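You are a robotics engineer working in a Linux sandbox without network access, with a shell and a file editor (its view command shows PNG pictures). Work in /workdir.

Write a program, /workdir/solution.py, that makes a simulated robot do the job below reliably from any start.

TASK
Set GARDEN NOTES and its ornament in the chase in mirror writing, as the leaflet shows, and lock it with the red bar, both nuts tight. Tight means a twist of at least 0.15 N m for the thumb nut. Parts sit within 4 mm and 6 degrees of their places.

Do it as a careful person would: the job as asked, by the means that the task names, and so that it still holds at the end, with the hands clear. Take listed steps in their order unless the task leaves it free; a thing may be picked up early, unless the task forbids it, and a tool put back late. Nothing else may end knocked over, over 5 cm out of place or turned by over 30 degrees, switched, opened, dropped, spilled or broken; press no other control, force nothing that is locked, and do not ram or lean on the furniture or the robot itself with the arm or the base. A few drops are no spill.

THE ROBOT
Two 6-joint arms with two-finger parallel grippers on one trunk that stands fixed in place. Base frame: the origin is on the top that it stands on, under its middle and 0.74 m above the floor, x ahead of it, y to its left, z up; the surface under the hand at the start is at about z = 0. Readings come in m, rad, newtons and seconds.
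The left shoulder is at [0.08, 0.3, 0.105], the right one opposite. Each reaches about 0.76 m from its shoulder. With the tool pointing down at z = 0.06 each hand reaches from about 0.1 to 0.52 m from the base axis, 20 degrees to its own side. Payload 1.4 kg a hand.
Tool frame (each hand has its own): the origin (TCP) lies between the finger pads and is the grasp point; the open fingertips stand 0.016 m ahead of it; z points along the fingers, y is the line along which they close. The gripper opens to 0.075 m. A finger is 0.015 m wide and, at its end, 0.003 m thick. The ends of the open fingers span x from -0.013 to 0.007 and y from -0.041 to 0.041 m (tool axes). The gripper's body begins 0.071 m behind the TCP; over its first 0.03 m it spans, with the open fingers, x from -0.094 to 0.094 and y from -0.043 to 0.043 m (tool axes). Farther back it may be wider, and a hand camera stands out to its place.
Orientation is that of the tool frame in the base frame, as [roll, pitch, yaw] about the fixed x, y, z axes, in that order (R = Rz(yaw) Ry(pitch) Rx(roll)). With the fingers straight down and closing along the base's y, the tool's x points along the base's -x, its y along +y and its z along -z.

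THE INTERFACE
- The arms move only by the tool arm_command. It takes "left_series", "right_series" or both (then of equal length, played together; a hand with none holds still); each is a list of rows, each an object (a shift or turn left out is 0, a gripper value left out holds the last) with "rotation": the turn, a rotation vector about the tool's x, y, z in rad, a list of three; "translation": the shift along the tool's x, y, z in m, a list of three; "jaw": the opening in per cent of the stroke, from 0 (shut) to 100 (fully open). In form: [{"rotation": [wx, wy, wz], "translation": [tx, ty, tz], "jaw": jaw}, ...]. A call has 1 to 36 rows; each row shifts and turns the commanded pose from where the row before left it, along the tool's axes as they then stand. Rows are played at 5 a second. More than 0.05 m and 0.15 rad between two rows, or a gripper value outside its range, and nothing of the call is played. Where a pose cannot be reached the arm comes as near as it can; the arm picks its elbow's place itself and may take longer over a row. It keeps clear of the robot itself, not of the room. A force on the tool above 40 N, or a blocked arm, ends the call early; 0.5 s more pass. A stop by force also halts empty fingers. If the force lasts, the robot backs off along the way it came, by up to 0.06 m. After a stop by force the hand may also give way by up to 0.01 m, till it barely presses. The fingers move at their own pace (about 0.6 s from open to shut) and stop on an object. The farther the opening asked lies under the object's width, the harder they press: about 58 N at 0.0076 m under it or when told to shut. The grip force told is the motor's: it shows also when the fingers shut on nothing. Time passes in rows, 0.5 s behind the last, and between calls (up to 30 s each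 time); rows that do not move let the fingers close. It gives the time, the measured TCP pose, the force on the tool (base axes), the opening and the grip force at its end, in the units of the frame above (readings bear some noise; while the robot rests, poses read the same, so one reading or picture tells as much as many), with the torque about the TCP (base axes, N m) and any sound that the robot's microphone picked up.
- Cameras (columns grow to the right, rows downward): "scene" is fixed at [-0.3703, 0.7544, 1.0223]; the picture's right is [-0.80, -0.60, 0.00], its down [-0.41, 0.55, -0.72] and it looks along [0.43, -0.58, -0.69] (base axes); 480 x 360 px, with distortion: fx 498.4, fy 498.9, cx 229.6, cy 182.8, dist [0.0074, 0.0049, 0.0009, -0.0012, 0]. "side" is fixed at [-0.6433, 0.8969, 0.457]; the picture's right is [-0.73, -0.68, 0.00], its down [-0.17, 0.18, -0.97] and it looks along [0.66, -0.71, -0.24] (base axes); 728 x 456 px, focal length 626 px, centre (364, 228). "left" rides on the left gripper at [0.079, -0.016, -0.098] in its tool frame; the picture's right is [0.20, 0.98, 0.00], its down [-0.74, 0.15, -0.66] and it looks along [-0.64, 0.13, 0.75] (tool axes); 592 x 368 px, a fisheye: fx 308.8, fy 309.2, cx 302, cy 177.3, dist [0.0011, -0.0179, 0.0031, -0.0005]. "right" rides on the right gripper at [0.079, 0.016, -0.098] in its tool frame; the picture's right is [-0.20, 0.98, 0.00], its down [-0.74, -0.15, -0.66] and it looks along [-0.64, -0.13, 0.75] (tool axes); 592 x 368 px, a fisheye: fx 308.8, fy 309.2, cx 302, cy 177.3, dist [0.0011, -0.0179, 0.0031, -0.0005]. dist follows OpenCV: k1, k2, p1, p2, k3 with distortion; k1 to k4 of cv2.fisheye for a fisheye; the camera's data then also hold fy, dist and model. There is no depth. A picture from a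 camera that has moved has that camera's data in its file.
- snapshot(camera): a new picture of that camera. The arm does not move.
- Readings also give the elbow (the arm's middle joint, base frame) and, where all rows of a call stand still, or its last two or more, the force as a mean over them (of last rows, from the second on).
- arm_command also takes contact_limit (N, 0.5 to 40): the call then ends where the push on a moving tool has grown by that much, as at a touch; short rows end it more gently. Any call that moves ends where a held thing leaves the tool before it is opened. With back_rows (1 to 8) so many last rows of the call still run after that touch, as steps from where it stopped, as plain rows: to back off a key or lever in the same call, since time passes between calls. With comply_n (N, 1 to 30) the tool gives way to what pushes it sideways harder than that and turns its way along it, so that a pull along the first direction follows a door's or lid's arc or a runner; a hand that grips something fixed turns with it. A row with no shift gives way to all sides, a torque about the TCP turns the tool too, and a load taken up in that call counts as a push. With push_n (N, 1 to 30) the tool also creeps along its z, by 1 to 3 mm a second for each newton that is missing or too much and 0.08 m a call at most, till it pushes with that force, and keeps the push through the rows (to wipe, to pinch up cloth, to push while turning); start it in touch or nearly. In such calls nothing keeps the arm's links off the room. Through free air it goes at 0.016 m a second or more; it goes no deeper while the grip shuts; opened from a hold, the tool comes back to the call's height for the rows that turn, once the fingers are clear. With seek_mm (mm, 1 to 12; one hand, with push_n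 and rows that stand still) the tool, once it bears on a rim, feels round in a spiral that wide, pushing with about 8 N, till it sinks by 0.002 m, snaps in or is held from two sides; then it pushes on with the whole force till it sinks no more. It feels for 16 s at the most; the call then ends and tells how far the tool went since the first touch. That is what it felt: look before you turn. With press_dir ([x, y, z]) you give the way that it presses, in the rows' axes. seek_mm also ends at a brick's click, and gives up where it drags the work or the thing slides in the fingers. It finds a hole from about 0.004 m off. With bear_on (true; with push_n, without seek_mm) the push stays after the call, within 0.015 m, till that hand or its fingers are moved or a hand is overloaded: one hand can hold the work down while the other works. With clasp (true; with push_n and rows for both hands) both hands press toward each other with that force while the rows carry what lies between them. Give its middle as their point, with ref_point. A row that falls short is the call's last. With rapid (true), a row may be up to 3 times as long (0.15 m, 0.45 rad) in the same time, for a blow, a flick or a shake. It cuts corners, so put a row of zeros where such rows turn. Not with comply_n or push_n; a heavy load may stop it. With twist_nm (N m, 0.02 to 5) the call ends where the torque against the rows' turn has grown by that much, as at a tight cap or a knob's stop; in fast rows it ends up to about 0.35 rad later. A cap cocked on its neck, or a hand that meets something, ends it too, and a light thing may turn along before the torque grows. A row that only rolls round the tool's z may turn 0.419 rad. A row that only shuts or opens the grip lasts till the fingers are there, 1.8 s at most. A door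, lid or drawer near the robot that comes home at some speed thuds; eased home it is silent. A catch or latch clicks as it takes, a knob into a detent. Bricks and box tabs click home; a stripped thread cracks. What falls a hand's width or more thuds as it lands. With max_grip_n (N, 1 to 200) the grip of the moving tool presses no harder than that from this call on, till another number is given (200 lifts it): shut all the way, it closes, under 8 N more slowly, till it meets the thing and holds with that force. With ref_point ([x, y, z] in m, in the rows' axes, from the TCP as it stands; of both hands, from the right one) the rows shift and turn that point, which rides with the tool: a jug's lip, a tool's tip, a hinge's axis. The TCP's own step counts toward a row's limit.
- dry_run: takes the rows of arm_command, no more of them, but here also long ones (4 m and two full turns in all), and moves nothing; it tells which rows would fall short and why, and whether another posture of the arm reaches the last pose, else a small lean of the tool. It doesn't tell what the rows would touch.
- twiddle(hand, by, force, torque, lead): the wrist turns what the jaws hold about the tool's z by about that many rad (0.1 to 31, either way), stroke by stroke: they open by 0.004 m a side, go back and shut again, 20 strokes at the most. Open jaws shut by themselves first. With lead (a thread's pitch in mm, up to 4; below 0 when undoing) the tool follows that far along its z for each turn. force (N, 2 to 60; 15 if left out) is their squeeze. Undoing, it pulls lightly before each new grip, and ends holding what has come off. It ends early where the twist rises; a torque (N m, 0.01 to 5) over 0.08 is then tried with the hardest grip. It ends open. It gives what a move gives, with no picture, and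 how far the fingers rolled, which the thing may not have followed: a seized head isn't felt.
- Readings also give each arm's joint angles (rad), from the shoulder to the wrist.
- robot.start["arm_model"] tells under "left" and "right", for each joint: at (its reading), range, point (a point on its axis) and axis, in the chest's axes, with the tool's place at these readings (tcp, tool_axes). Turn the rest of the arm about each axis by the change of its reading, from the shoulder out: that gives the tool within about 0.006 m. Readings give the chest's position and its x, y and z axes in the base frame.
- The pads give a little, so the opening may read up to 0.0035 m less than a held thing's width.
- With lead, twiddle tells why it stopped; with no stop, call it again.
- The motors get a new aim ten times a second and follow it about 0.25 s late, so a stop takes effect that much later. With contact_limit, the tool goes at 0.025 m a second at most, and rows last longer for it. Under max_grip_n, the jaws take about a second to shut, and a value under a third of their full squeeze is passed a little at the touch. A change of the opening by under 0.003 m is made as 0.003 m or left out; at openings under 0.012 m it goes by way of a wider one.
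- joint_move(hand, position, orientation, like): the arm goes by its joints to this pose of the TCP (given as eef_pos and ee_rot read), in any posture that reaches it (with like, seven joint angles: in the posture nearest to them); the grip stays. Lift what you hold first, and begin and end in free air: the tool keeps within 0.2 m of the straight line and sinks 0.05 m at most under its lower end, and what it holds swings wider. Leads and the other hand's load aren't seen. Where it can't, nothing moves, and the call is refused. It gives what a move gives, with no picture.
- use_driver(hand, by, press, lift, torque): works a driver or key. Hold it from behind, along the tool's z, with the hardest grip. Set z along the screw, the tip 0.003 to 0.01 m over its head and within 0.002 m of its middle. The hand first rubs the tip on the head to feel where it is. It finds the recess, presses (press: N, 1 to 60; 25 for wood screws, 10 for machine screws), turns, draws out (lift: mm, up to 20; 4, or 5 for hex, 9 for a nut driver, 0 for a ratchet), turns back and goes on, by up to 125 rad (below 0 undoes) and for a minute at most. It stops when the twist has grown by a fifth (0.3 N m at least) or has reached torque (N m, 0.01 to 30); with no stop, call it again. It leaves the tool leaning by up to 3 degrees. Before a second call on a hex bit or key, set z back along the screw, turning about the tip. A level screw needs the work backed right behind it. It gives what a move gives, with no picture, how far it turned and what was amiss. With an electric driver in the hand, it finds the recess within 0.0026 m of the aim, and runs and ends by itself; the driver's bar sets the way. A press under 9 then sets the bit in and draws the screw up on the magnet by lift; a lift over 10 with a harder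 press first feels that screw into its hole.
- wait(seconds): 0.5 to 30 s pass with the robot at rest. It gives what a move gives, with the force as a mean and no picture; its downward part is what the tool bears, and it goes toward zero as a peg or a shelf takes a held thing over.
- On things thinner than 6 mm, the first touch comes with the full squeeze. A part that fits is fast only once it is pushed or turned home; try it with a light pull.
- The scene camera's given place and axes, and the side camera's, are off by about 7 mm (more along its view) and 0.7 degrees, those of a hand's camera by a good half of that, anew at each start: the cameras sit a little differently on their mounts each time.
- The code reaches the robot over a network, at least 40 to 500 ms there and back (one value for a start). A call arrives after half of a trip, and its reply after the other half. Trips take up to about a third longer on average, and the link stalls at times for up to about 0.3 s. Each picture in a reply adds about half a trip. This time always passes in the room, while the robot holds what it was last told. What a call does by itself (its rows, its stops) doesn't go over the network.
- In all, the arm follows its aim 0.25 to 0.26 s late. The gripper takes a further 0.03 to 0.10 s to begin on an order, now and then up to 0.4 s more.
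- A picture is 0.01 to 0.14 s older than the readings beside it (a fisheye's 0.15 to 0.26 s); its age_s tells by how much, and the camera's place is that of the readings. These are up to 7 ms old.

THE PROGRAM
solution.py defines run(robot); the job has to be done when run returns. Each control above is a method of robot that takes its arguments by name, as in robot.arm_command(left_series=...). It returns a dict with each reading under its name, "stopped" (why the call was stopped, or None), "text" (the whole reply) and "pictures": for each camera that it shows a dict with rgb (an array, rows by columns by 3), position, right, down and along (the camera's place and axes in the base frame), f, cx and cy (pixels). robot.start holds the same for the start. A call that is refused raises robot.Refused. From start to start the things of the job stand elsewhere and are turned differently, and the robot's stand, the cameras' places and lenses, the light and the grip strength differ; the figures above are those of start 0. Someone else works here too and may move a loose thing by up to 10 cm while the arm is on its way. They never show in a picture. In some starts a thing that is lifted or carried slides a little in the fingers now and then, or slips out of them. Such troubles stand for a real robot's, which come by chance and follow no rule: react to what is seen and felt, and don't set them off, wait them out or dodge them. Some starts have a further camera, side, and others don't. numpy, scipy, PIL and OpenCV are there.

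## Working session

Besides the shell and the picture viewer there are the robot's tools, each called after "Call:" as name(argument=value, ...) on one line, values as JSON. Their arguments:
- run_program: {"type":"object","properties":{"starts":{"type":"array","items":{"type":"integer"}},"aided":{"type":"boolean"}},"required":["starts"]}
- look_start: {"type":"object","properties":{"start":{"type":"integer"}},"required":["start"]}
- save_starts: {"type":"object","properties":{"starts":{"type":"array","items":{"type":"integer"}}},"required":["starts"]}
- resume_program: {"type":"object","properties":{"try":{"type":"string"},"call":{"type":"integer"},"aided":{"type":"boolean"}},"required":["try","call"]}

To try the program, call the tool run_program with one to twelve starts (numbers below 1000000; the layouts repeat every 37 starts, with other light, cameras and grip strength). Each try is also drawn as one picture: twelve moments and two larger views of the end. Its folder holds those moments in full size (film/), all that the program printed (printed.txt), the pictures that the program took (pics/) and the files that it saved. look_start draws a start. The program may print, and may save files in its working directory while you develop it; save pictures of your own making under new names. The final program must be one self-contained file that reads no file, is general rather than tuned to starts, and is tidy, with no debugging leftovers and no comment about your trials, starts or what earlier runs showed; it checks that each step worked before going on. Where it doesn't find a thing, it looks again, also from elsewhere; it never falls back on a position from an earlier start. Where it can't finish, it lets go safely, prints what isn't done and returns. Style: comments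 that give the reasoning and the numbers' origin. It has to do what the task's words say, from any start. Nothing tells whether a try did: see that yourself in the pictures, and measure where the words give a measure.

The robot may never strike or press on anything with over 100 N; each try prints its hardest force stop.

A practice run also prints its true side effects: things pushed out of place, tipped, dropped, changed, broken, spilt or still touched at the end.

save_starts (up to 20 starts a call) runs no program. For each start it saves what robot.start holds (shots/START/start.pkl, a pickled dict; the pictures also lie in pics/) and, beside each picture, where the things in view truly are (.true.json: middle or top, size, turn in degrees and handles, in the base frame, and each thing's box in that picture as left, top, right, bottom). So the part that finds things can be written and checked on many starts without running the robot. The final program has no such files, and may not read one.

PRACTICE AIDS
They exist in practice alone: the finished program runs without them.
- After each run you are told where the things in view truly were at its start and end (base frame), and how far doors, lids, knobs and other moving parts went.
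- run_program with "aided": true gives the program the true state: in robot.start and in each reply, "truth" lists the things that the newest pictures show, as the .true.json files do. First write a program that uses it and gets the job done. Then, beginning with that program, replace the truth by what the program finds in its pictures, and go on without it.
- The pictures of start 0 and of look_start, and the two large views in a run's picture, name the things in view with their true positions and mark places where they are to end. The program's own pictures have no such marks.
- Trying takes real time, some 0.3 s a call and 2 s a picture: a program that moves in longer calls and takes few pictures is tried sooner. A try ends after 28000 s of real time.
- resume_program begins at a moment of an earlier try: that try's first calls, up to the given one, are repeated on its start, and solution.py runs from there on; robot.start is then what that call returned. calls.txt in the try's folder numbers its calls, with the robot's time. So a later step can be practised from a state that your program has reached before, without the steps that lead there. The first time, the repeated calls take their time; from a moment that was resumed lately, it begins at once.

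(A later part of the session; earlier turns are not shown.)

```bash
cd /workdir; cat src/l_job.py
```

```text
# ---------------------------------------------------------------- the job

# The leaflet's rows from left to right, with the head wall at the top: GARDEN, and NOTES with the leaf, mirrored.
ROWS = [[*"NEDRAG"], ["leaf", *"SETON"], []]
# The nuts' thread, measured from how they sink as they turn.
PITCH = 0.001
# How far each kind enters beside its place and over it (mm); the gaps leave room for the fingers and for errors.
ENTRY = dict.fromkeys(WIDTH, (5, -3, 2)) | dict(stick=(0, -7, 2), bar=(0, 0, 11), nut=(0, 0, 0))

Place = namedtuple("Place", "kind pose ends_row")


def layout():
    """The leaflet's steps: each part with its pose in the chase, packed against the head wall and to the left."""
    places, y = [], HEAD
    for row in ROWS:
        places.append(("stick", 0, y - STICK_WIDTH / 2, FLOOR, False))
        x, y = -SIDE, y - STICK_WIDTH
        for kind in row:
            places.append((kind, x + WIDTH[kind] / 2, y - BLOCK_LENGTH / 2, FLOOR, kind == row[-1]))
            x += WIDTH[kind]
        y -= BLOCK_LENGTH
    places.append(("bar", 0, STUD_Y, FLOOR, False))
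    places += [("nut", x, STUD_Y, FLOOR + BAR_TOP, False) for x in (-STUD_X, STUD_X)]
    return [Place(kind, shift(x * MM, y * MM, z * MM), last) for kind, x, y, z, last in places]


class Job(Handler):
    """Fills the chase step by step."""

    def at(self, place, x=0.0, y=0.0, z=0.0, lean=0.0):
        """A pose so many mm from a place."""
        return self.chase.pose @ place.pose @ shift(x * MM, y * MM, z * MM) @ turn(Y, lean)

    def holding(self, arm, place, *offset):
        """The tool's pose that has the held part so many mm from its place."""
        return self.at(place, *offset) @ inverse(arm.held.local)

    def misfit(self, thing, place):
        """How far (mm) the part's corners lie from where they belong, along each axis of the chase."""
        corners = footprint(thing.kind) * (thing.kind != "nut")
        offs = [apply(inverse(self.at(place)) @ thing.pose @ same, corners) - corners for same in symmetries(thing.kind)]
        return np.abs(min(offs, key=lambda off: np.abs(off).sum())).max(0) / MM

    def stir(self):
        """A push may have moved the chase and anything in it a little."""
        self.scene.loosen(self.chase, sliding(0.0005, 0.003))
        for thing in self.scene.fixed:
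            self.scene.loosen(thing, sliding(0.0007, 0.007))

    def check(self, thing, place):
        """The task allows 4 mm; the rest is left for the error of the pictures."""
        if not self.review(thing):
            raise Trouble(f"the {thing.kind} is not seen in its place")
        if self.misfit(thing, place).max() > 3:
            raise Trouble(f"the {thing.kind} lies {self.misfit(thing, place).max():.0f} mm off its place")

    def finals(self, room, place):
        """The ways to hold a part that let a hand set it in, each with its cost."""
        found = []
        grips = [grip for grip in grips_on(place.kind) if grip.quarter % 2 == 0 and not grip.slide]
        for arm, grip in itertools.product(self.scene.arms, grips):
            if place.kind == "nut":
                turns = self.stroke(room, arm, place, grip) if abs(grip.tilt) < 20 * DEG else []
                cost = 12 / np.ptp(turns) + 10 * abs(grip.tilt) if len(turns) > 3 else np.inf
            else:
                cost = room.cost(arm, self.at(place, *ENTRY[place.kind]) @ grip.pose, grip.span + 0.001)
            if cost < np.inf:
                found.append((cost, arm, grip))
        return found

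    def fetch(self, place):
        """Get a part for this place into a hand, by way of the table where one grip won't do."""
        for _ in range(4):
            things = self.find(place.kind)
            things = [thing for thing in things if thing.parent is self.chase] or things
            finals = self.finals(Room(self.scene, things[0] if things[0].parent else None), place)
            moves = [Room(self.scene, thing).next_move(thing, finals, self.at(place), self.banned) for thing in things]
            move = min(moves, key=lambda move: move.cost)
            if move.cost > TOO_RISKY + 3.4 * len(self.banned):
                raise Trouble(f"no hand can bring the {place.kind} to its place")
            self.take(move)
            if move.spot is None:
                return move.arm
            self.put_down(move.arm, move.spot)
            self.banned.clear()
        raise Trouble(f"the {place.kind} does not come to lie as it should")

    def bring(self, place):
        """Fetch a part and carry it over its place. Returns the arm that holds it."""
        arm = self.fetch(place)
        self.carry(arm, self.at(place, *ENTRY[place.kind][:2], CARRY / MM - FLOOR))
        return arm

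    def found_at(self, place, within):
        """The part that an earlier try has left within so many mm of this place, if any."""
        for thing in self.scene.loose():
            if thing.kind == place.kind and thing.parent and np.all(self.misfit(thing, place) < within):
                return thing

    def hover(self, arm, place, *offset, within=0.0012):
        """Hold the part just over what it must clear, and correct that from a picture."""
        for _ in range(4):
            tool = self.holding(arm, place, *offset)
            arm.settle(tool, 0.002)
            self.follow(arm)
            if not self.chase.confirmed:
                self.scene.lose(self.chase)
                self.survey(["chase"])
                self.carry(arm, raised(self.at(place, *offset), 0.015))
            elif length((tool - self.holding(arm, place, *offset))[:3, 3]) < 2 * within:
                break
        if length((arm.pose - self.holding(arm, place, *offset))[:2, 3]) > within:
            arm.settle(self.holding(arm, place, *offset), within, 6)

    def set_block(self, place):
        """Enter clear of the others and slide home. The arm is soft sideways (0.5 N a mm), so aiming 3 mm too far
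        packs the row. The last block has 2 mm to spare, so it packs the row from above the wall and then goes down."""
        arm = self.bring(place)
        thing, (x, y, z) = arm.held, ENTRY[place.kind]
        self.hover(arm, place, x, y, BLOCK_TOP + 5)
        if place.ends_row:
            over_wall = WALL_TOP - FLOOR + 4
            arm.lower(self.holding(arm, place, x, y, over_wall))
            arm.shake(self.holding(arm, place, -3, y, over_wall))
            x = -3
        arm.lower(self.holding(arm, place, x, y, z))
        arm.glide(self.holding(arm, place, x, 1, z), self.holding(arm, place, -3, 2, z), pace=0.003)
        arm.shake(self.holding(arm, place, -3, 2, z))
        arm.glide(self.holding(arm, place, -1, 0.5, -1), pace=0.002)
        self.stir()
        self.release(arm, self.chase)
        return thing

    def set_stick(self, place):
        stick = self.found_at(place, (2.5, 14, 3)) or self.lay_stick(self.bring(place), place)
        if not self.review(stick) or self.misfit(stick, place)[X] > 2.5:
            raise Trouble("the stick does not lie between the walls")
        self.push_home(stick, place)
        return stick

    def lay_stick(self, arm, place):
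        """A stick has 2 mm to spare in length, so one end goes in first and finds its wall, then the other follows."""
        thing, (_, y, z) = arm.held, ENTRY["stick"]
        room = Room(self.scene)
        end = min((1, -1), key=lambda end: room.cost(arm, self.holding(arm, place, 0, y, 10, end * 5 * DEG), arm.width, False))
        # Leant by 5 degrees its ends lie 7 mm under and over its middle.
        lean = end * 5 * DEG
        self.hover(arm, place, -4 * end, y, BLOCK_TOP + 10, lean)
        arm.lower(self.holding(arm, place, -4 * end, y, z + 7.5, lean))
        arm.shake(self.holding(arm, place, 4 * end, y, z + 7.5, lean))
        arm.glide(*[self.holding(arm, place, 4 * end, y, z + 7.5 * share, lean * share) for share in np.linspace(1, 0, 6)],
                  pace=0.002)
        arm.glide(self.holding(arm, place, end, y, -0.5), pace=0.002)
        self.stir()
        self.release(arm, self.chase, 0.004)
        return thing

    def fingertips_at(self, place):
        """The best arm and grip for reaching with shut fingers where this place's part would be held."""
        ways = [(cost + abs(grip.tilt) + np.abs(arm.joints_for(self.at(place) @ grip.pose) - arm.joints).max(), arm, grip)
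                for cost, arm, grip in self.finals(Room(self.scene, self.found_at(place, 15)), place)]
        if not ways:
            raise Trouble(f"no hand reaches the {place.kind} in the chase")
        return min(ways, key=lambda way: way[0])[1:]

    def push_home(self, stick, place):
        """Push the stick to the head with the shut fingers, which are 4 mm thick where they touch it.

        The bar will have only 1 mm to spare, so all must be packed."""
        arm, grip = self.fingertips_at(place)
        touch = -STICK_WIDTH / 2 - 4
        for beyond in (6, 9, 12):
            short = (inverse(self.at(place)) @ stick.pose)[Y, 3] / MM
            behind, ahead = (self.at(place, 0, y) @ grip.pose for y in (short + touch - 4, touch + beyond))
            self.travel(arm, raised(behind, 0.03), jaw=0)
            arm.lower(behind)
            arm.glide(ahead, pace=0.003)
            arm.shake(ahead)
            arm.glide(self.at(place, 0, touch - 4) @ grip.pose, pace=0.005)
            arm.rise(CARRY)
            self.stir()
            self.scene.loosen(self.chase, sliding(0.002, 0.01))
            self.scene.put(stick, self.chase, place.pose, lying(0.0015, 0.02))
            self.scene.look(arm, reaches=(10, 6, 4, 2))
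            if stick not in self.scene.things or self.misfit(stick, place)[Y] < 1:
                return

    def set_bar(self, place):
        bar = self.found_at(place, (5, 5, 20)) or self.lay_bar(self.bring(place), place)
        if not self.review(bar):
            raise Trouble("the bar is not seen on its studs")
        if self.misfit(bar, place).max() > 2:
            # It hangs askew on the studs, so press its middle down.
            arm, grip = self.fingertips_at(place)
            touch = self.at(place, 0, 0, BAR_TOP - TIP_HEIGHT["bar"]) @ grip.pose
            self.travel(arm, raised(touch, 0.03), jaw=0)
            arm.lower(raised(touch, -0.001))
            arm.rise(CARRY - 0.01)
            self.scene.put(bar, self.chase, place.pose, lying(0.001, 0.01))
            self.scene.look(arm)
        return bar

    def lay_bar(self, arm, place):
        """The fingers don't fit between bar and stick, so the bar is let go half way down the studs."""
        thing, studs = arm.held, STUD_TOP - FLOOR
        for _ in range(4):
            self.hover(arm, place, 0, 0, studs + 3, within=0.0007)
            for _ in range(2):
                arm.shake(self.holding(arm, place, 0, 0, studs - 3.5))
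            if self.misfit(thing, place)[Z] < studs - 2:
                break
        else:
            raise Trouble("the bar does not go onto the studs")
        arm.lower(self.holding(arm, place, *ENTRY["bar"]))
        self.release(arm, self.chase, 0.006)
        return thing

    def stroke(self, room, arm, place, grip):
        """The longest run of turns round a stud at which the hand is at ease, clockwise."""
        turns = np.arange(0, -4 * np.pi, -10 * DEG)
        costs = np.tile([room.cost(arm, self.at(place) @ turn(Z, angle) @ grip.pose, grip.span + OPENING, False, 0.02)
                         for angle in turns[:36]], 2)
        runs = [list(run) for easy, run in itertools.groupby(range(72), lambda i: costs[i] < costs.min() + 2) if easy]
        return turns[max(runs, key=len)[:36]] if runs else []

    def set_nut(self, place):
        nut = self.found_at(place, (4, 4, 10))
        if nut:
            arm, grip = self.fingertips_at(place)
        else:
            arm = self.fetch(place)
            nut, grip = arm.held, arm.grip
        turns = self.stroke(Room(self.scene, nut), arm, place, grip)
        if arm.held:
            self.start_nut(arm, place._replace(pose=place.pose @ turn(Z, turns[0])))
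        self.screw(arm, grip, nut, place, turns)
        return nut

    def start_nut(self, arm, stud):
        nut, top = arm.held, STUD_TOP - FLOOR - BAR_TOP
        self.carry(arm, self.at(stud, 0, 0, CARRY / MM - BAR_TOP))
        for _ in range(4):
            self.hover(arm, stud, 0, 0, top + 3, within=0.0007)
            arm.shake(self.holding(arm, stud, 0, 0, top - 2.5))
            # On the stud it sinks 2.5 mm into its lead-in; on the stud's rim it stays above the top.
            if self.height(nut, stud) > top - 1.3:
                arm.play(rest=3, push_n=5, seek_mm=3)
            if self.height(nut, stud) < top - 1:
                return
        raise Trouble("the nut does not go onto the stud")

    def height(self, thing, place):
        return (inverse(self.at(place)) @ thing.pose)[Z, 3] / MM

    def screw(self, arm, grip, nut, place, turns):
        """Run the nut down stroke by stroke, till the twist rises with the nut on the bar."""
        scene, wide = self.scene, grip.span + OPENING

        def tool(angle, down=0.0):
            """The nut is round, so its pose counts only as a place."""
            return self.at(place, 0, 0, self.height(nut, place) - down / MM) @ turn(Z, angle) @ hold

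        def twist(start, pace, torque):
            """Turn on to the stroke's end, bearing down a little. Returns the turn at which the twist stopped it."""
            angles = np.append(np.arange(start, turns[-1], -pace)[1:], turns[-1])
            tools = [tool(angle, 0.0007 + PITCH * (start - angle) / (2 * np.pi)) for angle in angles]
            if arm.glide(*tools, pace=0.045, rest=1, twist_nm=torque):
                middle = (turns[0] + turns[-1]) / 2
                return middle + wrap(yaw_of(inverse(self.at(place)) @ arm.pose @ inverse(hold)) - middle)

        def grasp(look):
            """The jaws centre the soft arm on the nut, so 2.5 mm are near enough."""
            arm.settle(tool(turns[0]), 0.0025)
            if look:
                scene.look(arm)
                if not nut.confirmed:
                    raise Trouble("the nut is not seen on its stud")
            if length((arm.pose - tool(turns[0]))[:3, 3] * [1, 1, 1.5]) > 0.003:
                arm.settle(tool(turns[0]), 0.002)
            arm.play(jaw=0, rest=2)
            if not arm.holds(grip):
                arm.play(jaw=wide, rest=2)
                raise Trouble("the jaws missed the nut on its stud")

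        hold = inverse(nut.local) if arm.held else grip.pose
        scene.put(nut, self.chase, place.pose @ shift(z=self.height(nut, place) * MM), [0.0005] * 3 + [0.003] * 3)
        if not arm.held:
            self.travel(arm, tool(turns[0], -0.025), jaw=wide)
            scene.look(arm)
            arm.lower(tool(turns[0]))
            grasp(True)
        arm.held = None
        for count in range(int(12 * 2 * np.pi / np.ptp(turns)) + 6):
            # Fast strokes stop up to 0.35 rad (0.16 N m) late; the slow try after it proves the twist.
            stop = twist(turns[0], 0.14, 0.2)
            tight = stop is not None and twist(stop, 0.04, 0.27) is not None
            arm.play(jaw=wide, rest=2)
            turned = turns[0] - (turns[-1] if stop is None else stop)
            nut.local = raised(nut.local, -PITCH * turned / (2 * np.pi))
            scene.loosen(nut, [0, 0, 0.0006, 0, 0, 0])
            scene.loosen(self.chase, sliding(0.0005, 0.01))
            if tight:
                break
            hold = grip.pose
            arm.glide(*[tool(angle, -0.001) for angle in np.linspace(turns[0] - turned, turns[0], int(turned / 0.14) + 2)],
                      pace=0.045)
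            grasp(count < 2 or count % 3 == 1)
        else:
            raise Trouble("the nut does not get tight")
        arm.rise(CARRY - 0.01)
        scene.look(arm)

    def fill(self, places):
        """Do the first of these steps, trying again after a trouble."""
        place = places[0]
        self.banned.clear()
        for attempt in range(10):
            try:
                for arm in self.scene.arms if attempt else ():
                    self.free_hand(arm)
                # A part that was lost from sight may lie in the way, so all of this kind are sought.
                self.survey(["chase"] + [other.kind for other in places if other.kind == place.kind], 12)
                thing = {"stick": self.set_stick, "bar": self.set_bar, "nut": self.set_nut}.get(place.kind, self.set_block)(place)
                self.check(thing, place)
                self.scene.fixed.append(thing)
                return
            except Trouble as trouble:
                print(f"{place.kind}: {trouble}")
        raise Trouble(f"the {place.kind} could not be set")

    def withdraw(self):
        for step, arm in itertools.product((self.free_hand, self.park), self.scene.arms):
            for _ in range(2):
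                try:
                    step(arm)
                    break
                except Trouble as trouble:
                    print(f"Withdrawing the {arm.name} hand: {trouble}")


def run(robot):
    job, places = Job(robot), layout()
    try:
        job.prepare()
        job.survey(["chase"] + [place.kind for place in places], 30)
        job.sound_wall()
        while places:
            job.fill(places)
            places.pop(0)
    except Trouble as trouble:
        print(f"Stopped: {trouble}.")
    job.withdraw()
    print("Not done: " + ", ".join(place.kind for place in places) if places else "The forme is set and locked.")
```

```bash
cd /workdir; cat dev/xlib.py; cat dev/S.py; cat dev/show.py; grep -H "END t" runs/022*/log.txt
```

```text
LOGF=open('log.txt','a',buffering=1);JOB=[None];PLACE=[None]
_print=print;RT=[0,0,0];T0=time.time()
def note(*a): _print(*a,file=LOGF)
def print(*a): note('!!',*a);_print('[%d]'%JOB[0].scene.robot.n,*a)
def where():
    f=sys._getframe(2);n=[]
    while f and f.f_code.co_name!='run':
        if f.f_code.co_name not in('play','glide','g','look','snapshot','<listcomp>','fill','xfill','xlook'): n.append(f.f_code.co_name)
        f=f.f_back
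    return '.'.join(n[:3][::-1])
CAP=6000
class Cap(BaseException): pass
_run=run
def run(robot):
    try: _run(robot)
    except Cap: _print('dev cap')
    note('END t %.0f real %.0f'%(JOB[0].scene.robot.t,time.time()-T0))
class Log:
    def __init__(s,robot,n=0): s._r=robot;s.n=n;s.start=robot.start;s.Refused=robot.Refused;s.pic=None;s.truth=None;s.t=0
    def __getattr__(s,k):
        f=getattr(s._r,k)
        def g(**kw):
            s.n+=1;t0=time.time()
            if t0-T0>CAP: note('CAP');raise Cap()
            try: r=f(**kw)
            except s.Refused as e: note(s.n,where(),k,'REFUSED',e);raise
            RT[k=='snapshot']+=time.time()-t0;RT[2]+=k=='snapshot'
            if k=='snapshot': s.pic=r['pictures'][kw['camera']];s.truth=r.get('truth');return r
            h=kw.get('hand') or('left' if 'left_series' in kw else 'right');s.t=r['time']
            arm=[a for a in JOB[0].scene.arms if a.name==h][0];old=arm.joints,arm.width;arm.read(r)
            lag=(solve_joints(inverse(arm.foot)@arm.aim)-arm.joints)*1e3
            rel=''
            if PLACE[0] and JOB[0].scene.of_kind('chase'):
                p=inverse(JOB[0].at(PLACE[0]))@(arm.held.pose if arm.held else arm.pose)
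                if length(p[:2,3])<.04: rel=('H' if arm.held else 'T')+str(step_of(p)*U6 if arm.held else p[:3,3]*1e3)
            note(s.n,'%.0f'%r['time'],h[0],where(),'' if k=='arm_command' else k,rel,'lag',lag.round().astype(int),'F',np.round(r[h+'_contact_force']).astype(int),'M%.2f'%r[h+'_moment'][2],'w%.1f'%(arm.width*1e3),('STOP '+r['stopped'][:110]) if r['stopped'] else '')
            if 'push_n' in kw or r['stopped'] or 'short' in r['text']: _print(s.n,r['text'][:1500],file=open('texts.txt','a'))
            arm.joints,arm.width=old
            return r
        return g
_look=Scene.look
def xlook(self,arm,*a,**k):
    before=dumps(self);n0=set(self.things);v=_look(self,arm,*a,**k);R=self.robot
    pic=dict(R.pic);pic['rgb']=cv2.imencode('.png',pic['rgb'])[1]
    pickle.dump(dict(n=R.n,h=arm.name,pic=pic,truth=R.truth,before=before,args=(a,k),tag=where(),after=dumps(self)),open('looks.pkl','ab'))
    s=' '.join('%s%s:%d/%.2f'%(t.kind,'*' if t is arm.held else '' if t in n0 else '+',t.shown,t.support) for t in self.things if t is arm.held or t not in n0 or t.shown>=12 and(t.support<.6 or t.kind=='chase'))
    held='held'+str(step_of(arm.held.local@arm.grip.pose)*U6) if arm.held else ''
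    note(R.n,'LOOK',arm.name[0],where(),len(self.things),s,held,'LOST '+' '.join(t.kind for t in n0 if t not in self.things) if n0-set(self.things) else '','wall%.0f'%(self.wall()*1e3) if 'glance' in where() else '')
    return v
Scene.look=xlook
_init=Job.__init__
def xinit(self,robot): JOB[0]=self;_init(self,robot if isinstance(robot,Log) else Log(robot))
Job.__init__=xinit
_fill=Job.fill
def xfill(self,places):
    place=places[0];R=self.scene.robot;i=[np.allclose(p.pose,place.pose) for p in layout()].index(True);PLACE[0]=place
    open('ck%02d.pkl'%i,'wb').write(dumps((self,R.n),True));note('=====',i,place.kind,'call',R.n,'t %.0f'%R.t,'real %.0f moves %.0f pics %.0f n %d cpu %.0f'%(time.time()-T0,*RT,time.process_time()))
    if LAST<0: raise Trouble('dev stop')
    _fill(self,places);t=self.scene.fixed[-1];note('DONE',i,place.kind,step_of(inverse(self.at(place))@t.pose)*U6,'%d/%.2f'%(t.shown,t.support))
    if i>=LAST: raise Trouble('dev stop')
Job.fill=xfill;LAST=99
_take=Job.take
def take(self,m):
    note('TAKE',m.thing.kind,m.arm.name,m.grip.quarter,round(m.grip.tilt/DEG),'s'*bool(m.grip.slide)+'L'*int(m.symmetry[2,2]<.99),'cost %.1f'%m.cost,m.thing.pose[:2,3]*1e3,'' if m.spot is None else 'spot%s'%(m.spot[:2,3]*1e3));_take(self,m)
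Job.take=take
_fm=fit_mount
def fit_mount(arm,views): a=_fm(arm,views);note('mount',arm.name,'%.2f'%a,arm.mount[:3,3]*1e3);return a
def resume(robot,run_dir,i):
    """use as run(): continue from checkpoint i of an earlier try"""
    R=Log(robot);job,R.n=loads(open(f'/workdir/runs/{run_dir}/ck{i:02d}.pkl','rb').read(),R);JOB[0]=job
    try:
        for j in range(i,18): job.fill(layout()[j:])
    except Trouble as t: print('Stopped',t)
    job.withdraw()
import glob,os
os.environ.setdefault('OMP_NUM_THREADS','1');os.environ.setdefault('OPENBLAS_NUM_THREADS','1')
for f in sorted(glob.glob('/workdir/src/*.py'))+['/workdir/dev/reg.py']: exec(compile(open(f).read(),f,'exec'))
def sheet(ims,n,f='/tmp/m1.png'):
    ims=list(ims)
    while len(ims)%n: ims.append(ims[0]*0)
    cv2.imwrite(f,np.vstack([np.hstack(ims[r:r+n]) for r in range(0,len(ims),n)])[:,:,::-1])
def overlay(rgb,view,things,poses,k=2,gam=1):
    im=cv2.resize((255*(rgb/255.)**gam).astype(np.uint8),None,fx=k,fy=k,interpolation=cv2.INTER_CUBIC)
    e=Edges(view,things,poses,2)
    if len(e.pixels):
        for u,a,b in zip(e.pixels,e.offsets,e.steepness): cv2.circle(im,tuple(np.round((u*k+(k-1)/2)*4).astype(int)),3,(0,255,0) if abs(a)<1 and b>.04 else (0,0,255),-1,shift=2)
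    return im
def recs(run,ns=None):
    f=open(f'/workdir/runs/{run}/looks.pkl','rb')
    while True:
        try: r=pickle.load(f)
        except (EOFError,pickle.UnpicklingError): return
        if ns is None or r['n'] in ns: r['pic']['rgb']=cv2.imdecode(r['pic']['rgb'],1);r['run']=run;yield r
class PicRobot:
    def __init__(s,r): s.r=r
    def snapshot(s,camera): return dict(pictures={camera:s.r['pic']})
def state(r,key='after'):
    sc=loads(r[key],PicRobot(r));arm=sc.arms[r['h']=='left'];return sc,arm
def replay(r):
    sc,arm=state(r,'before');sc.look(arm,*r['args'][0],**r['args'][1]);return sc,arm
def view_of(r,sc,arm): v=View(r['pic']);v.hide_robot(arm,sc.arms);v.camera=arm.pose@arm.mount;return v
def draw(r,k=1.5,gam=.8,label=True,st=None,dots=True):
    sc,a=st or state(r);v=view_of(r,sc,a);ps=sc.poses_in(a)
    im=overlay(r['pic']['rgb'],v,sc.things,ps,k,gam) if sc.things and dots else cv2.resize((255*(r['pic']['rgb']/255.)**gam).astype(np.uint8),None,fx=k,fy=k,interpolation=cv2.INTER_CUBIC)
    for t,p in zip(sc.things,ps):
        if label and t.shown: cv2.putText(im,'%s %.2f'%(t.kind,t.support),tuple(int(z) for z in v.project(p[:3,3])*k+[-20,22]),0,.4,(200,0,200),1,cv2.LINE_AA)
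    cv2.putText(im,'%s %d %s'%(r['run'],r['n'],r['tag']),(4,14),0,.45,(255,255,0),1,cv2.LINE_AA)
    return im
# show.py run n1 n2 ... [k=1.3] [raw] [re] -> /tmp/m1.png
exec(open('/workdir/dev/S.py').read())
a=sys.argv[2:];k=float(([x[2:] for x in a if x.startswith('k=')]+[1.3])[0]);ns=[int(x) for x in a if x.isdigit()]
ims=[draw(r,k,dots='raw' not in a,label='raw' not in a,st=replay(r) if 're' in a else None) for r in recs(sys.argv[1],ns)]
sheet(ims,1 if len(ims)==1 else 2 if len(ims)<=4 or k>1 else 3)
runs/022_start111/log.txt:END t 183 real 511
runs/022_start112/log.txt:END t 220 real 614
runs/022_start120/log.txt:END t 164 real 435
runs/022_start121/log.txt:END t 255 real 581
runs/022_start125/log.txt:END t 148 real 424
runs/022_start127/log.txt:END t 387 real 746
runs/022_start129/log.txt:END t 248 real 613
runs/022_start133/log.txt:END t 364 real 809
runs/022_start137/log.txt:END t 229 real 580
runs/022_start142/log.txt:END t 217 real 603
runs/022_start144/log.txt:END t 190 real 542
runs/022_start146/log.txt:END t 222 real 532
```

```bash
cd /workdir; grep -v "glance" runs/022_start146/log.txt | cut -c1-170 | head -70; echo; cat runs/022_start146/texts.txt | cut -c1-700 | head -8
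```

```text
1 1 r rise.aims_for.reset_aim joint_move  lag [0 0 0 0 0 0] F [ 0 -1  0] M0.00 w75.0 
2 3 r prepare.rise   lag [  0   9 -14  15   0  -2] F [-4  1 -2] M0.03 w75.0 
3 9 r prepare.park   lag [10 -1  1 11  9  3] F [1 1 1] M-0.02 w75.0 
4 10 r prepare   lag [9 0 1 8 9 7] F [1 0 1] M-0.02 w75.0 
mount right 0.97 [ 75.6  18.3 -97.2]
6 11 r prepare   lag [9 2 1 6 9 7] F [ 1 -1  0] M-0.01 w0.0 
7 12 l rise.aims_for.reset_aim joint_move  lag [0 0 0 0 0 0] F [0 0 0] M-0.03 w75.0 
8 14 l prepare.rise   lag [2 2 0 6 0 0] F [-4  0 -2] M0.01 w75.0 
9 20 l prepare.park   lag [ 0 -5  4  9 -7  5] F [1 0 1] M0.01 w75.0 
10 21 l prepare   lag [ 0 -3  4  4 -7  5] F [1 0 1] M0.03 w75.0 
mount left 0.95 [ 82.4 -17.3 -98.4]
12 22 l prepare   lag [-3  0  1  4 -7  0] F [ 0  0 -1] M0.02 w0.0 
22 50 r travel.aims_for.reset_aim joint_move  lag [0 0 0 0 2 0] F [0 0 0] M0.02 w0.0 
28 70 l travel.aims_for.reset_aim joint_move  lag [0 0 0 0 2 0] F [-1  0 -1] M0.00 w0.0 
32 83 r travel.aims_for.reset_aim joint_move  lag [0 0 0 0 1 2] F [0 0 0] M0.01 w0.0 
36 95 l travel.aims_for.reset_aim joint_move  lag [0 0 0 0 0 2] F [1 1 0] M0.00 w0.0 
40 109 r travel.aims_for.reset_aim joint_move  lag [0 1 0 0 0 0] F [0 1 0] M0.01 w0.0 
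52 142 l travel.aims_for.reset_aim joint_move  lag [ 0  0  0 -1  2  0] F [-1  1  1] M-0.01 w0.0 
56 155 r travel.aims_for.reset_aim joint_move  lag [ 0  0  0  0 -2  0] F [ 0 -1  0] M-0.04 w0.0 
!! survey t 156 things 20 unsure ['leaf'] missing [] wall -500
HARD [('O', np.float64(19.2)), ('A', np.float64(2.2)), ('E', np.float64(1.1)), ('leaf', np.float64(1.0)), ('S', np.float64(0.9))]
TAKE O right 0 8  cost 19.4 [ 111.9 -386.8] 
59 169 r take.take.travel   lag [-36 -16  14  -5  -7  15] F [ 1 -1  1] M0.02 w46.2 
60 170 r take.take.shake   lag [-35   4  80 -90  -5  13] F [2 0 0] M0.02 w46.2 
61 LOOK r take.take.confirm 20 chase:28/0.87 S:67/0.44 R:17/0.34   
62 171 r take.take.shake   lag [-35   3  75 -88  -2   6] F [-2  0 -1] M0.01 w46.2 
63 LOOK r take.take.confirm 20 chase:14/0.88 S:67/0.50 R:19/0.51   
64 172 r take.take.shake   lag [-36   4  74 -88  -1   3] F [ 2 -1  0] M0.04 w46.2 
65 LOOK r take.take.confirm 20 S:67/0.48 R:18/0.42   
66 174 r take.take.shake   lag [-41   0  74 -91   0  -5] F [ 0 -1  0] M-0.02 w46.2 
67 LOOK r take.take.confirm 20 S:67/0.47 R:17/0.51   
68 175 r take.settle.shake   lag [-41   1  73 -91  -1  -3] F [ 0 -2  1] M0.00 w46.2 
69 175 r take.settle.reset_aim joint_move  lag [0 0 0 0 2 2] F [0 0 1] M-0.02 w46.2 
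70 176 r take.settle.shake   lag [-41   1  73 -91   1  -1] F [ 0 -1  0] M0.01 w46.2 
71 177 r take.settle.reset_aim joint_move  lag [0 0 0 0 0 0] F [-1 -1  0] M0.00 w46.2 
72 178 r take.settle.shake   lag [-41   1  73 -91   1  -1] F [0 0 0] M0.02 w46.2 
73 178 r take.settle.reset_aim joint_move  lag [0 0 0 0 0 0] F [0 0 0] M-0.01 w46.2 
74 179 r take.settle.shake   lag [-41   1  73 -91   1  -1] F [1 0 0] M-0.03 w46.2 
75 180 r take.settle.reset_aim joint_move  lag [0 0 0 0 0 0] F [0 0 0] M0.01 w46.2 
!! O the right hand stays 14 mm short
TAKE O right 0 8  cost 23.0 [ 112.9 -387.1] 
76 184 r take.take.travel   lag [-25 -14  10  12  -5  13] F [ 1 -1 -1] M0.04 w46.2 
77 184 r take.take.shake   lag [-24   7  73 -74  -6   9] F [ 1 -1  1] M0.02 w46.2 
78 LOOK r take.take.confirm 20 chase:23/0.86 S:58/0.44 R:31/0.53   
79 186 r take.take.shake   lag [-23   6  73 -72  -7   6] F [2 0 0] M0.07 w46.2 
80 LOOK r take.take.confirm 20 chase:24/0.89 S:58/0.46 R:30/0.57   
81 187 r take.take.shake   lag [-21   6  72 -70  -6   8] F [ 2 -1  1] M0.04 w46.2 
82 LOOK r take.take.confirm 20 chase:23/0.84 S:58/0.55 R:29/0.58   
83 188 r take.take.shake   lag [-24   8  71 -73  -8   5] F [ 0  1 -1] M0.01 w46.2 
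84 LOOK r take.take.confirm 20 chase:20/0.86 S:58/0.51 R:26/0.58   
85 189 r take.settle.shake   lag [-24   8  72 -72  -8   2] F [ 0 -1  0] M-0.01 w46.2 
86 190 r take.settle.reset_aim joint_move  lag [0 0 0 0 0 0] F [1 1 0] M0.00 w46.2 
87 190 r take.settle.shake   lag [-24   8  72 -72  -8   2] F [0 0 0] M0.00 w46.2 
88 191 r take.settle.reset_aim joint_move  lag [0 0 0 0 0 0] F [0 0 0] M0.01 w46.2 
89 192 r take.settle.shake   lag [-24   8  72 -72  -8   2] F [0 0 0] M0.02 w46.2 
90 193 r take.settle.reset_aim joint_move  lag [0 0 0 0 0 0] F [0 0 0] M0.03 w46.2 
91 193 r take.settle.shake   lag [-24   8  72 -72  -8   2] F [-1  0 -1] M0.01 w46.2 
92 194 r take.settle.reset_aim joint_move  lag [0 0 0 0 0 0] F [ 0 -1  0] M-0.03 w46.2 
!! O the right hand stays 14 mm short
TAKE O right 1 -8 L cost 23.9 [ 112.6 -386.5] spot[ 200. -260.]
93 202 r take.take.travel   lag [ 2 -2  4  7 10  9] F [2 0 0] M0.03 w41.1 
94 202 r take.take.shake   lag [  0  12  64 -75  10   6] F [ 0 -2  1] M0.07 w41.1 
95 LOOK r take.take.confirm 20    
96 204 r take.take.shake   lag [ -1   2  66 -77   9   3] F [-1 -1  1] M0.00 w41.1 
97 LOOK r take.take.confirm 20    
98 205 r take.take.shake   lag [  1   9  65 -76   9   3] F [ 1 -2  0] M0.02 w41.1 
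99 LOOK r take.take.confirm 20    
100 206 r take.take.shake   lag [  2   8  64 -75  11   5] F [ 0 -1  1] M0.02 w41.1 
101 LOOK r take.take.confirm 20    
102 208 r take.take.lower   lag [   7   31  145 -187   19    8] F [0 0 1] M0.00 w41.1 

59 time: 169.3
left_eef_pos: [0.1681, 0.2987, 0.1672]
left_ee_rot: [-3.133, 0.185, 3.133]
left_contact_force: [0.2, 0.0, 0.5]
left_moment: [-0.02, 0.01, -0.01]
left_gripper_width: 0.0
left_grasp_force: 43.0
left_joint angles: [-0.002, -0.6, 0.0, 2.053, 1.506, 1.559, -0.01]
```

```bash
cd /workdir; grep -v "glance" runs/022_start129/log.txt | cut -c1-170 | sed -n '/HARD/,$p' | head -90
```

```text
HARD [('stick', np.float64(6.5)), ('O', np.float64(3.7)), ('N', np.float64(3.3)), ('T', np.float64(1.2)), ('E', np.float64(0.5))]
TAKE stick right 2 8 sL cost 11.4 [ 128.1 -267.6] spot[ 240. -280.]
51 141 l take.travel.park   lag [ 5 -3  4 -1  5 26] F [0 0 1] M0.03 w0.0 
52 142 r travel.aims_for.reset_aim joint_move  lag [0 0 0 0 2 0] F [0 0 0] M-0.03 w0.0 
53 146 r take.take.travel   lag [-1 -4  4 -6  5 -6] F [1 1 0] M-0.02 w33.1 
54 149 r take.take.shake   lag [-1  0  0 -2  1 -1] F [-1  0  0] M0.00 w33.1 
55 LOOK r take.take.confirm 19    
56 151 r take.take.lower   lag [-12  -1   3  -8  -1 -12] F [0 0 1] M-0.01 w33.1 
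57 152 r take.settle.shake   lag [-9 -7 -3 -1 -2 -9] F [ 1  0 -1] M0.03 w33.1 
58 154 r take.settle.shake   lag [ -5  -9  -5  -4  -3 -12] F [0 1 0] M0.02 w33.1 
59 155 r take.settle.shake   lag [ -8  -9  -9  -5  -3 -14] F [0 0 0] M0.04 w33.1 
60 156 r take.settle.shake   lag [-10 -15  -6 -10  -4 -17] F [ 0  0 -1] M0.01 w33.1 
61 157 r take.take   lag [-12 -15  -5 -15  -5 -17] F [2 1 4] M0.02 w20.6 
62 159 r take.take.rise   lag [-11 -14  -6  -4  -7 -16] F [ 0  0 -2] M0.03 w20.2 
63 165 r put_down.carry.travel   lag [ -6   7   2 -20 -33  -8] F [1 0 0] M0.04 w20.2 
64 LOOK r put_down.carry.follow 19 stick*:42/0.95 held[-3.   0.2  0.4  0.7 -0.9  0.2]  
65 168 r put_down.lower   lag [  4  19  -1 -30 -51 -15] F [ 1 -1  1] M0.01 w20.2 
66 170 r put_down.release   lag [  2  17  -3 -23 -51 -15] F [1 0 1] M0.03 w33.1 
67 171 r put_down.release.rise   lag [  1  10  -5  -7 -32  -9] F [ 1  0 -2] M0.01 w33.1 
68 LOOK r put_down.release 19    
69 173 r free_hand.rise   lag [  0   4  -2 -11 -31 -11] F [ 1 -1 -1] M0.03 w33.1 
TAKE O right 0 -8 L cost 6.0 [ 342.8 -392.9] 
70 177 r take.take.travel   lag [ -4  15  -1 -23 -50  -8] F [3 1 0] M0.01 w46.1 
71 179 r take.take.shake   lag [ -2  18  -1 -22 -47   1] F [ 0  1 -1] M-0.01 w46.1 
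72 LOOK r take.take.confirm 19    
73 182 r take.take.shake   lag [ -2  16  -4 -16 -45  -1] F [ 0 -1  0] M-0.03 w46.1 
74 LOOK r take.take.confirm 19    
75 185 r take.take.shake   lag [ -1  20  -4 -17 -45  -1] F [1 0 0] M0.01 w46.1 
76 LOOK r take.take.confirm 19    
77 188 r take.take.shake   lag [ -2  22  -4 -19 -43   1] F [-2  0  0] M-0.02 w46.1 
78 LOOK r take.take.confirm 19    
79 190 r take.settle.shake   lag [  2  18  -4 -20 -43   1] F [-1  0  0] M-0.02 w46.1 
80 191 r take.settle.reset_aim joint_move  lag [0 0 0 0 0 0] F [ 0  0 -1] M0.00 w46.1 
81 194 r take.settle.shake   lag [ 2  1 -3  1 -1  3] F [ 2  1 -1] M-0.01 w46.1 
82 196 r take.settle.shake   lag [-2  2  0  1 -2  0] F [0 0 0] M0.00 w46.1 
83 199 r take.settle.shake   lag [ 0  4 -2  0 -2 -2] F [0 0 1] M-0.03 w46.1 
84 201 r take.take.lower   lag [ 0  7 -3 -5 -3 -1] F [1 1 1] M-0.01 w46.1 
85 203 r take.settle.shake   lag [-1  4  1  1 -2 -2] F [1 0 0] M-0.01 w46.1 
86 206 r take.settle.shake   lag [ 1  4 -3  0 -2  1] F [-2  0  0] M-0.01 w46.1 
87 207 r take.take   lag [ -4   7  -1  -6 -18   1] F [-1  0  6] M0.01 w0.0 
88 208 r take.take   lag [-2  5 -4 -2 -9  1] F [-1  1  1] M0.00 w46.6 
!! O the jaws missed the O
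89 210 r free_hand.rise   lag [ 1  0 -2  3 -2  2] F [ 0  0 -1] M-0.01 w46.6 
TAKE O right 1 36  cost 7.7 [ 342.5 -393. ] spot[ 360. -260.]
90 216 r take.take.travel   lag [ -1  -3   1  -4  12 -10] F [2 2 0] M-0.06 w41.5 
91 218 r take.take.shake   lag [-1  3  0 -2  8 -5] F [-1  1  1] M0.00 w41.5 
92 LOOK r take.take.confirm 19 N:32/0.42 O+:112/0.86  LOST O 
!! O the O is not where it was
93 220 r free_hand.rise   lag [-3  0 -4  7 -2  1] F [-1  0 -1] M0.03 w41.5 
TAKE O right 1 40  cost 19.2 [ 352.5 -422.7] spot[ 360. -260.]
96 233 r take.take.travel   lag [ 1 -1 -3 -8 11 -9] F [ 0 -1 -1] M0.00 w41.3 
97 236 r take.take.shake   lag [ 3  2 -3  4  6 -1] F [-1  0  0] M0.02 w41.3 
98 LOOK r take.take.confirm 19    
99 238 r take.take.lower   lag [  1  25  14 -42   8  -2] F [2 1 5] M-0.10 w41.3 STOP stopped in row 5 (right hand): the force on the tool changed by as much as was asked;
100 239 r take.lower.reset_aim joint_move  lag [ 0  0  0 -2  0  0] F [0 0 2] M-0.01 w41.3 
101 240 r take.take.lower   lag [ -2  23  14 -44  -1   7] F [2 1 5] M-0.16 w41.3 STOP stopped in row 3 (right hand): the force on the tool changed by as much as was asked
102 241 r take.lower.reset_aim joint_move  lag [ 0  0  0 -2  0  0] F [2 0 4] M-0.08 w41.3 
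!! O something is in the way, 8 mm too high
103 242 r withdraw.free_hand.rise   lag [-2 -5 -5  9 -2 -1] F [ 1  0 -1] M0.00 w41.3 
104 248 r withdraw.park   lag [-3  1  3  5  2 11] F [0 0 1] M0.02 w41.3 
END t 248 real 613
```

```bash
cd /workdir; grep -v -E "^(left_|right_|chest)" runs/022_start146/texts.txt | cut -c1-420 | head -14; echo ....; grep -v -E "^(left_|right_|chest)" runs/022_start129/texts.txt | cut -c1-420 | head -20; echo; cat runs/022*/texts.txt | grep -v -E "^(left_|right_|chest|[0-9]+ time)" | sed 's/[0-9.]\+/#/g' | cut -c1-200 | sort | uniq -c | sort -rn | head -20; grep "right_joint" runs/022_start146/texts.txt | sed -n '1p;2p;25p;27p;33p'
```

```text
59 time: 169.3
right hand out of reach, approached as far as the arm can: row 21 (row 21: the arm would meet the robot's body; short by 0.006 m and 0.035 rad)
right joints allow a turn about the tool's z of: [0.0, -0.873]
60 time: 170.0
right hand out of reach, approached as far as the arm can: row 1 (row 1: the arm would meet the robot's body; short by 0.019 m and 0.0 rad)
right joints allow a turn about the tool's z of: [0.0, -0.873]
62 time: 171.2
right hand out of reach, approached as far as the arm can: row 2 (row 2: the arm would meet the robot's body; short by 0.004 m and 0.017 rad)
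right joints allow a turn about the tool's z of: [0.0, -0.349]
64 time: 172.3
right hand out of reach, approached as far as the arm can: row 2 (row 2: the arm would meet the robot's body; short by 0.007 m and 0.035 rad)
right joints allow a turn about the tool's z of: [0.0, -0.349]
66 time: 173.5
right hand out of reach, approached as far as the arm can: row 2 (row 2: the arm would meet the robot's body; short by 0.006 m and 0.035 rad)
....
57 time: 152.5
right hand out of reach, approached as far as the arm can: row 2 (row 2: the arm would meet the robot's body; short by 0.003 m and 0.017 rad)
right joints allow a turn about the tool's z of: [0.0, -0.524]
58 time: 153.5
right hand out of reach, approached as far as the arm can: row 2 (row 2: the arm would meet the robot's body; short by 0.007 m and 0.035 rad)
right joints allow a turn about the tool's z of: [0.0, -0.524]
59 time: 154.6
right hand out of reach, approached as far as the arm can: row 2 (row 2: the arm would meet the robot's body; short by 0.008 m and 0.035 rad)
right joints allow a turn about the tool's z of: [0.0, -0.524]
60 time: 155.7
right hand out of reach, approached as far as the arm can: row 2 (row 2: the arm would meet the robot's body; short by 0.007 m and 0.035 rad)
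right joints allow a turn about the tool's z of: [0.0, -0.524]
99 time: 237.7
right joints allow a turn about the tool's z of: [3.491, -0.698]
stopped in row 5 (right hand): the force on the tool changed by as much as was asked; the commanded pose now lies on the row's line, as far along as the tool got
101 time: 240.0
right joints allow a turn about the tool's z of: [3.491, -0.698]
stopped in row 3 (right hand): the force on the tool changed by as much as was asked; the commanded pose now lies on the row's line, as far along as the tool got

     33 right joints allow a turn about the tool's z of: [#, -#]
     30 right hand out of reach, approached as far as the arm can: row # (row #: the arm would meet the robot's body; short by # m and # rad)
      6 stopped in row # (right hand): the force on the tool changed by as much as was asked; the commanded pose now lies on the row's line, as far along as the tool got
      6 stopped in row # (left hand): the force on the tool changed by as much as was asked; the commanded pose now lies on the row's line, as far along as the tool got
      6 left joints allow a turn about the tool's z of: [#, -#]
      3 right joints allow a turn about the tool's z of: [#, #]
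right_joint angles: [-0.595, -0.382, 0.0, 2.384, 1.267, 1.599, -0.48]
right_joint angles: [-0.595, -0.382, 0.0, 2.384, 1.267, 1.597, -0.478]
right_joint angles: [-0.803, -0.468, 0.0, 2.405, 1.307, 1.782, 0.901]
```

```bash
cd /workdir; cat dev/fake.py | head -60; cat dev/why.py | head -30; cat dev/reg.py
```

```text
# offline logic/planner check with perfect kinematics and perception. usage: fake.py starts...
exec(open('/workdir/dev/S.py').read())
import json
WALLS=pickle.load(open('/workdir/keep/walls.pkl','rb'))
class Fake:
    class Refused(Exception): pass
    def __init__(s,k):
        s.start=pickle.load(open(f'/workdir/shots/{k}/start.pkl','rb'));s.t=0;s.looks=0
        T=json.load(open(f'/workdir/shots/{k}/pics/000_scene.true.json'))['things']
        s.truth=[(kind_of(t),tpose(t)) for t in T];s.m={h:ArmModel(h) for h in('right','left')}
        for m in s.m.values(): m.read(s.start);m.aim=m.foot@chain(m.joints)[-1]
        rng=np.random.default_rng(k);need=['nut','nut']+[x for x in('bar','R') if x not in[a for a,_ in s.truth]]
        P=np.array([p[:2,3] for _,p in s.truth])
        for kind in need:
            while True:
                w=rng.dirichlet(np.ones(len(P))*.15);p=shift(*(w@P+rng.normal(0,.03,2)).clip(-1,.46))@turn(Z,rng.uniform(0,6.3));pts=apply(p,outline_points(kind))
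                if pts[:,1].min()>WALLS[k%37][0]+.03 and all((np.abs(apply(inverse(q),pts))[:,:2]-SHAPES[kk][0].high[:2]).max(1).min()>.02 for kk,q in s.truth): break
            s.truth.append((kind,p))
        s.spun=0;s.far=0;s.wall=WALLS[k%37][0];s.near=(9,);s.leaf=(9,);s.seen=False
    def reply(s,stopped=None):
        r=dict(stopped=stopped,time=s.t,text='')
        for h,m in s.m.items():
            q=m.joints;r[h+'_joint angles']=[m.sign*q[0],q[1],0,q[2],q[3],m.sign*q[4]+np.pi/2,m.sign*q[5]];r[h+'_gripper_width']=m.width;r[h+'_grasp_force']=0
        return r
    def joint_move(s,hand,**k): m=s.m[hand];m.aim=m.foot@chain(m.joints)[-1];return s.reply()
    def arm_command(s,left_series=None,right_series=None,**o):
        h='left' if left_series else 'right';m=s.m[h];rows=left_series or right_series;assert 0<len(rows)<=36;s.t+=.8
        for r in rows:
            assert length(np.array(r['translation']))<=.05 and length(np.array(r['rotation']))<=.15,r
            m.aim=m.aim@pose_of(np.r_[r['translation'],r['rotation']]);s.t+=max(.2,length(np.array(r['translation']))/.025*('contact_limit' in o))
            q=solve_joints(inverse(m.foot)@m.aim);s.far=min(s.far,leeway(q).min());m.joints=q
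            P=apply(m.aim,np.vstack([body_points(round(m.width,3),m.sign),finger_points(round(m.width,3))]));B=m.balls(q)[6:20]
            s.near=min(s.near,(min(P[:,1].min(),(B[:,1]-B[:,3]).min())-s.wall,OUT[-1] if OUT else ''))
            if 'jaw' in r:
                m.width=r['jaw']*STROKE/100;s.t+=.6
                if r['jaw']==0 and SC[0]:
                    for t in SC[0].things:
                        if t.kind!='chase' and length((t.pose-m.aim)[:2,3])<(.065 if t.kind in LONG and t not in SC[0].fixed and t.parent is None else .016) and abs(m.aim[2,3]-t.pose[2,3])<.034:
                            c=np.abs((inverse(m.aim)@t.pose)[1,:2]);m.width=2*SHAPES[t.kind][0].high[c.argmax()]-.0007
            if 'twist_nm' in o:
                nut=min(SC[0].of_kind('nut'),key=lambda t:length((t.pose-m.aim)[:2,3]))
                if nut.local[2,3]<(FLOOR+BAR_TOP+.3)*MM: return s.reply('twist')
        return s.reply()
    def snapshot(s,camera): return dict(pictures=s.start['pictures'])
SC=[None];ALL=os.environ.get('ALL')
def look(self,arm,search=(),reaches=()):
    SC[0]=self;R=self.robot;R.t+=.6;R.looks+=1
    v=self.views.get(arm) or self.snapshot(arm);self.views[arm]=v;v.hide_robot(arm,self.arms);v.camera=arm.pose@arm.mount
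    for e in list(R.truth):
        if search and v.shows(apply(e[1],outline_points(e[0])*.8)[None],v.camera)[1].mean()>(.7 if e[0]=='chase' else .9): self.add(Thing(*e),lying(.001,.01));R.truth=[x for x in R.truth if x is not e]
    for t in self.things:
        t.shown,t.support=50,.9
        if v.shows(t.pose[None,None,:3,3],v.camera)[1].all(): t.seen_from.append(v.camera[:3,3])
    R.seen|=v.shows(np.array([[(x,R.wall-.03,0) for x in np.arange(.05,.5,.01)]]),v.camera)[1].sum()>15
    v.rgb[:]=100;self.chart(arm,v);self.bare[GRID[...,1]<R.wall]=0;return v
Scene.wall_feet=lambda s:[s.robot.wall]*int(s.robot.seen)
Scene.look=look;fit_mount=lambda *a:1;try_out=lambda *a:(1,None)
_take=Job.take
def take(self,m):
    OUT.append('%s:%s%d/%d%s=%.0f%s'%(m.thing.kind,m.arm.name[0],m.grip.quarter,round(m.grip.tilt/DEG),'s'*bool(m.grip.slide)+'L'*int(m.symmetry[2,2]<.99),m.cost,'' if m.spot is None else '>'));_take(self,m)
# why.py layout kind [mincost]: cost terms of the cheapest takes when a move is dear
import sys;A=sys.argv[1:];sys.argv=['x']
exec(open('/workdir/dev/fake.py').read())
def terms(room,arm,tool,op):
    j=arm.joints_for(tool);P=apply(tool,np.vstack([body_points(round(op,3),arm.sign),finger_points(round(op,3))]));B=arm.balls(j)
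    return 'lee %.2f@%d elbow %.2f clear %.0f stray %.0f wall %.0f/%.0f apart %.0f/%.0f'%(leeway(j).min(),leeway(j).argmin(),j[2],room.clearance(P)*1e3,room.straying(P)*1e3,(P[:,1].min()-room.wall)*1e3,((B[6:20,1]-B[6:20,3]).min()-room.wall)*1e3,gap(B[6:],room.parked[arm])*1e3,gap(B[18:],B[:9])*1e3+20)
_nm=Room.next_move
def nm(self,thing,finals,goal,banned):
    m=_nm(self,thing,finals,goal,banned)
    if thing.kind==A[1] and m.cost>float(A[2]) and len(self.scene.of_kind(A[1]))-sum(t.kind==A[1] for t in self.scene.fixed)<=int((A+[1])[3]):
        print(thing.kind,thing.pose[:2,3]*1e3,yaw_of(thing.pose)/DEG,'move',m.cost,'finals',sorted((round(c,1),a.name,g.quarter,round(g.tilt/DEG)) for c,a,g in finals)[:4],'chase',self.scene.of_kind('chase')[0].pose[:2,3]*1e3)
        L=[(self.cost(arm,thing.pose@s@g.pose,g.span+OPENING),-leeway(arm.joints_for(thing.pose@s@g.pose)).min(),arm.name,g.quarter,round(g.tilt/DEG),terms(self,arm,thing.pose@s@g.pose,g.span+OPENING)) for arm in self.scene.arms for g in grips_on(thing.kind) for s in symmetries(thing.kind)]
        for l in sorted(L)[:5]: print('  %.1f'%l[0],*l[2:])
        print([(t.kind,(t.pose[:2,3]*1e3).round()) for t in self.scene.things if length((t.pose-thing.pose)[:2,3])<.12 and t is not thing]);sys.exit()
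    return m
Room.next_move=nm;OUT=[];run(Fake(int(A[0])))

# ======== dev only ========
import pickle,time,sys,types,io,zlib,traceback
np.set_printoptions(precision=1,suppress=True,linewidth=220)
U6=np.r_[[1e3]*3,[57.3]*3]
_m=types.ModuleType('sol');sys.modules['sol']=_m
for _k,_c in list(globals().items()):
    if isinstance(_c,type) and _c.__module__==Thing.__module__ and _k!='Thing': _c.__module__='sol';setattr(_m,_k,_c)
Thing.__module__='sol';_m.Thing=Thing
class Pk(pickle.Pickler):
    def persistent_id(s,o):
        if type(o).__name__=='Log': return 'robot'
        if isinstance(o,dict) and ('pictures' in o or 'truth' in o): return ('d',{k:v for k,v in o.items() if k not in('pictures','truth')})
        if isinstance(o,View) and not s.views: return 'view'
def dumps(o,views=False): f=io.BytesIO();p=Pk(f);p.views=views;p.dump(o);return zlib.compress(f.getvalue(),1)
def loads(b,robot=None):
    u=pickle.Unpickler(io.BytesIO(zlib.decompress(b)));u.persistent_load=lambda i:robot if i=='robot' else None if i=='view' else i[1];return u.load()
KIND={'type chase':'chase','spacing stick':'stick','leaf block':'leaf','red clamp bar':'bar'}
def kind_of(t): return KIND.get(t['name']) or ('nut' if 'nut' in t['name'] else t['name'][7].upper())
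def tpose(t): return shift(*t['centre'][:2],0)@turn(Z,t['yaw']*DEG)
```

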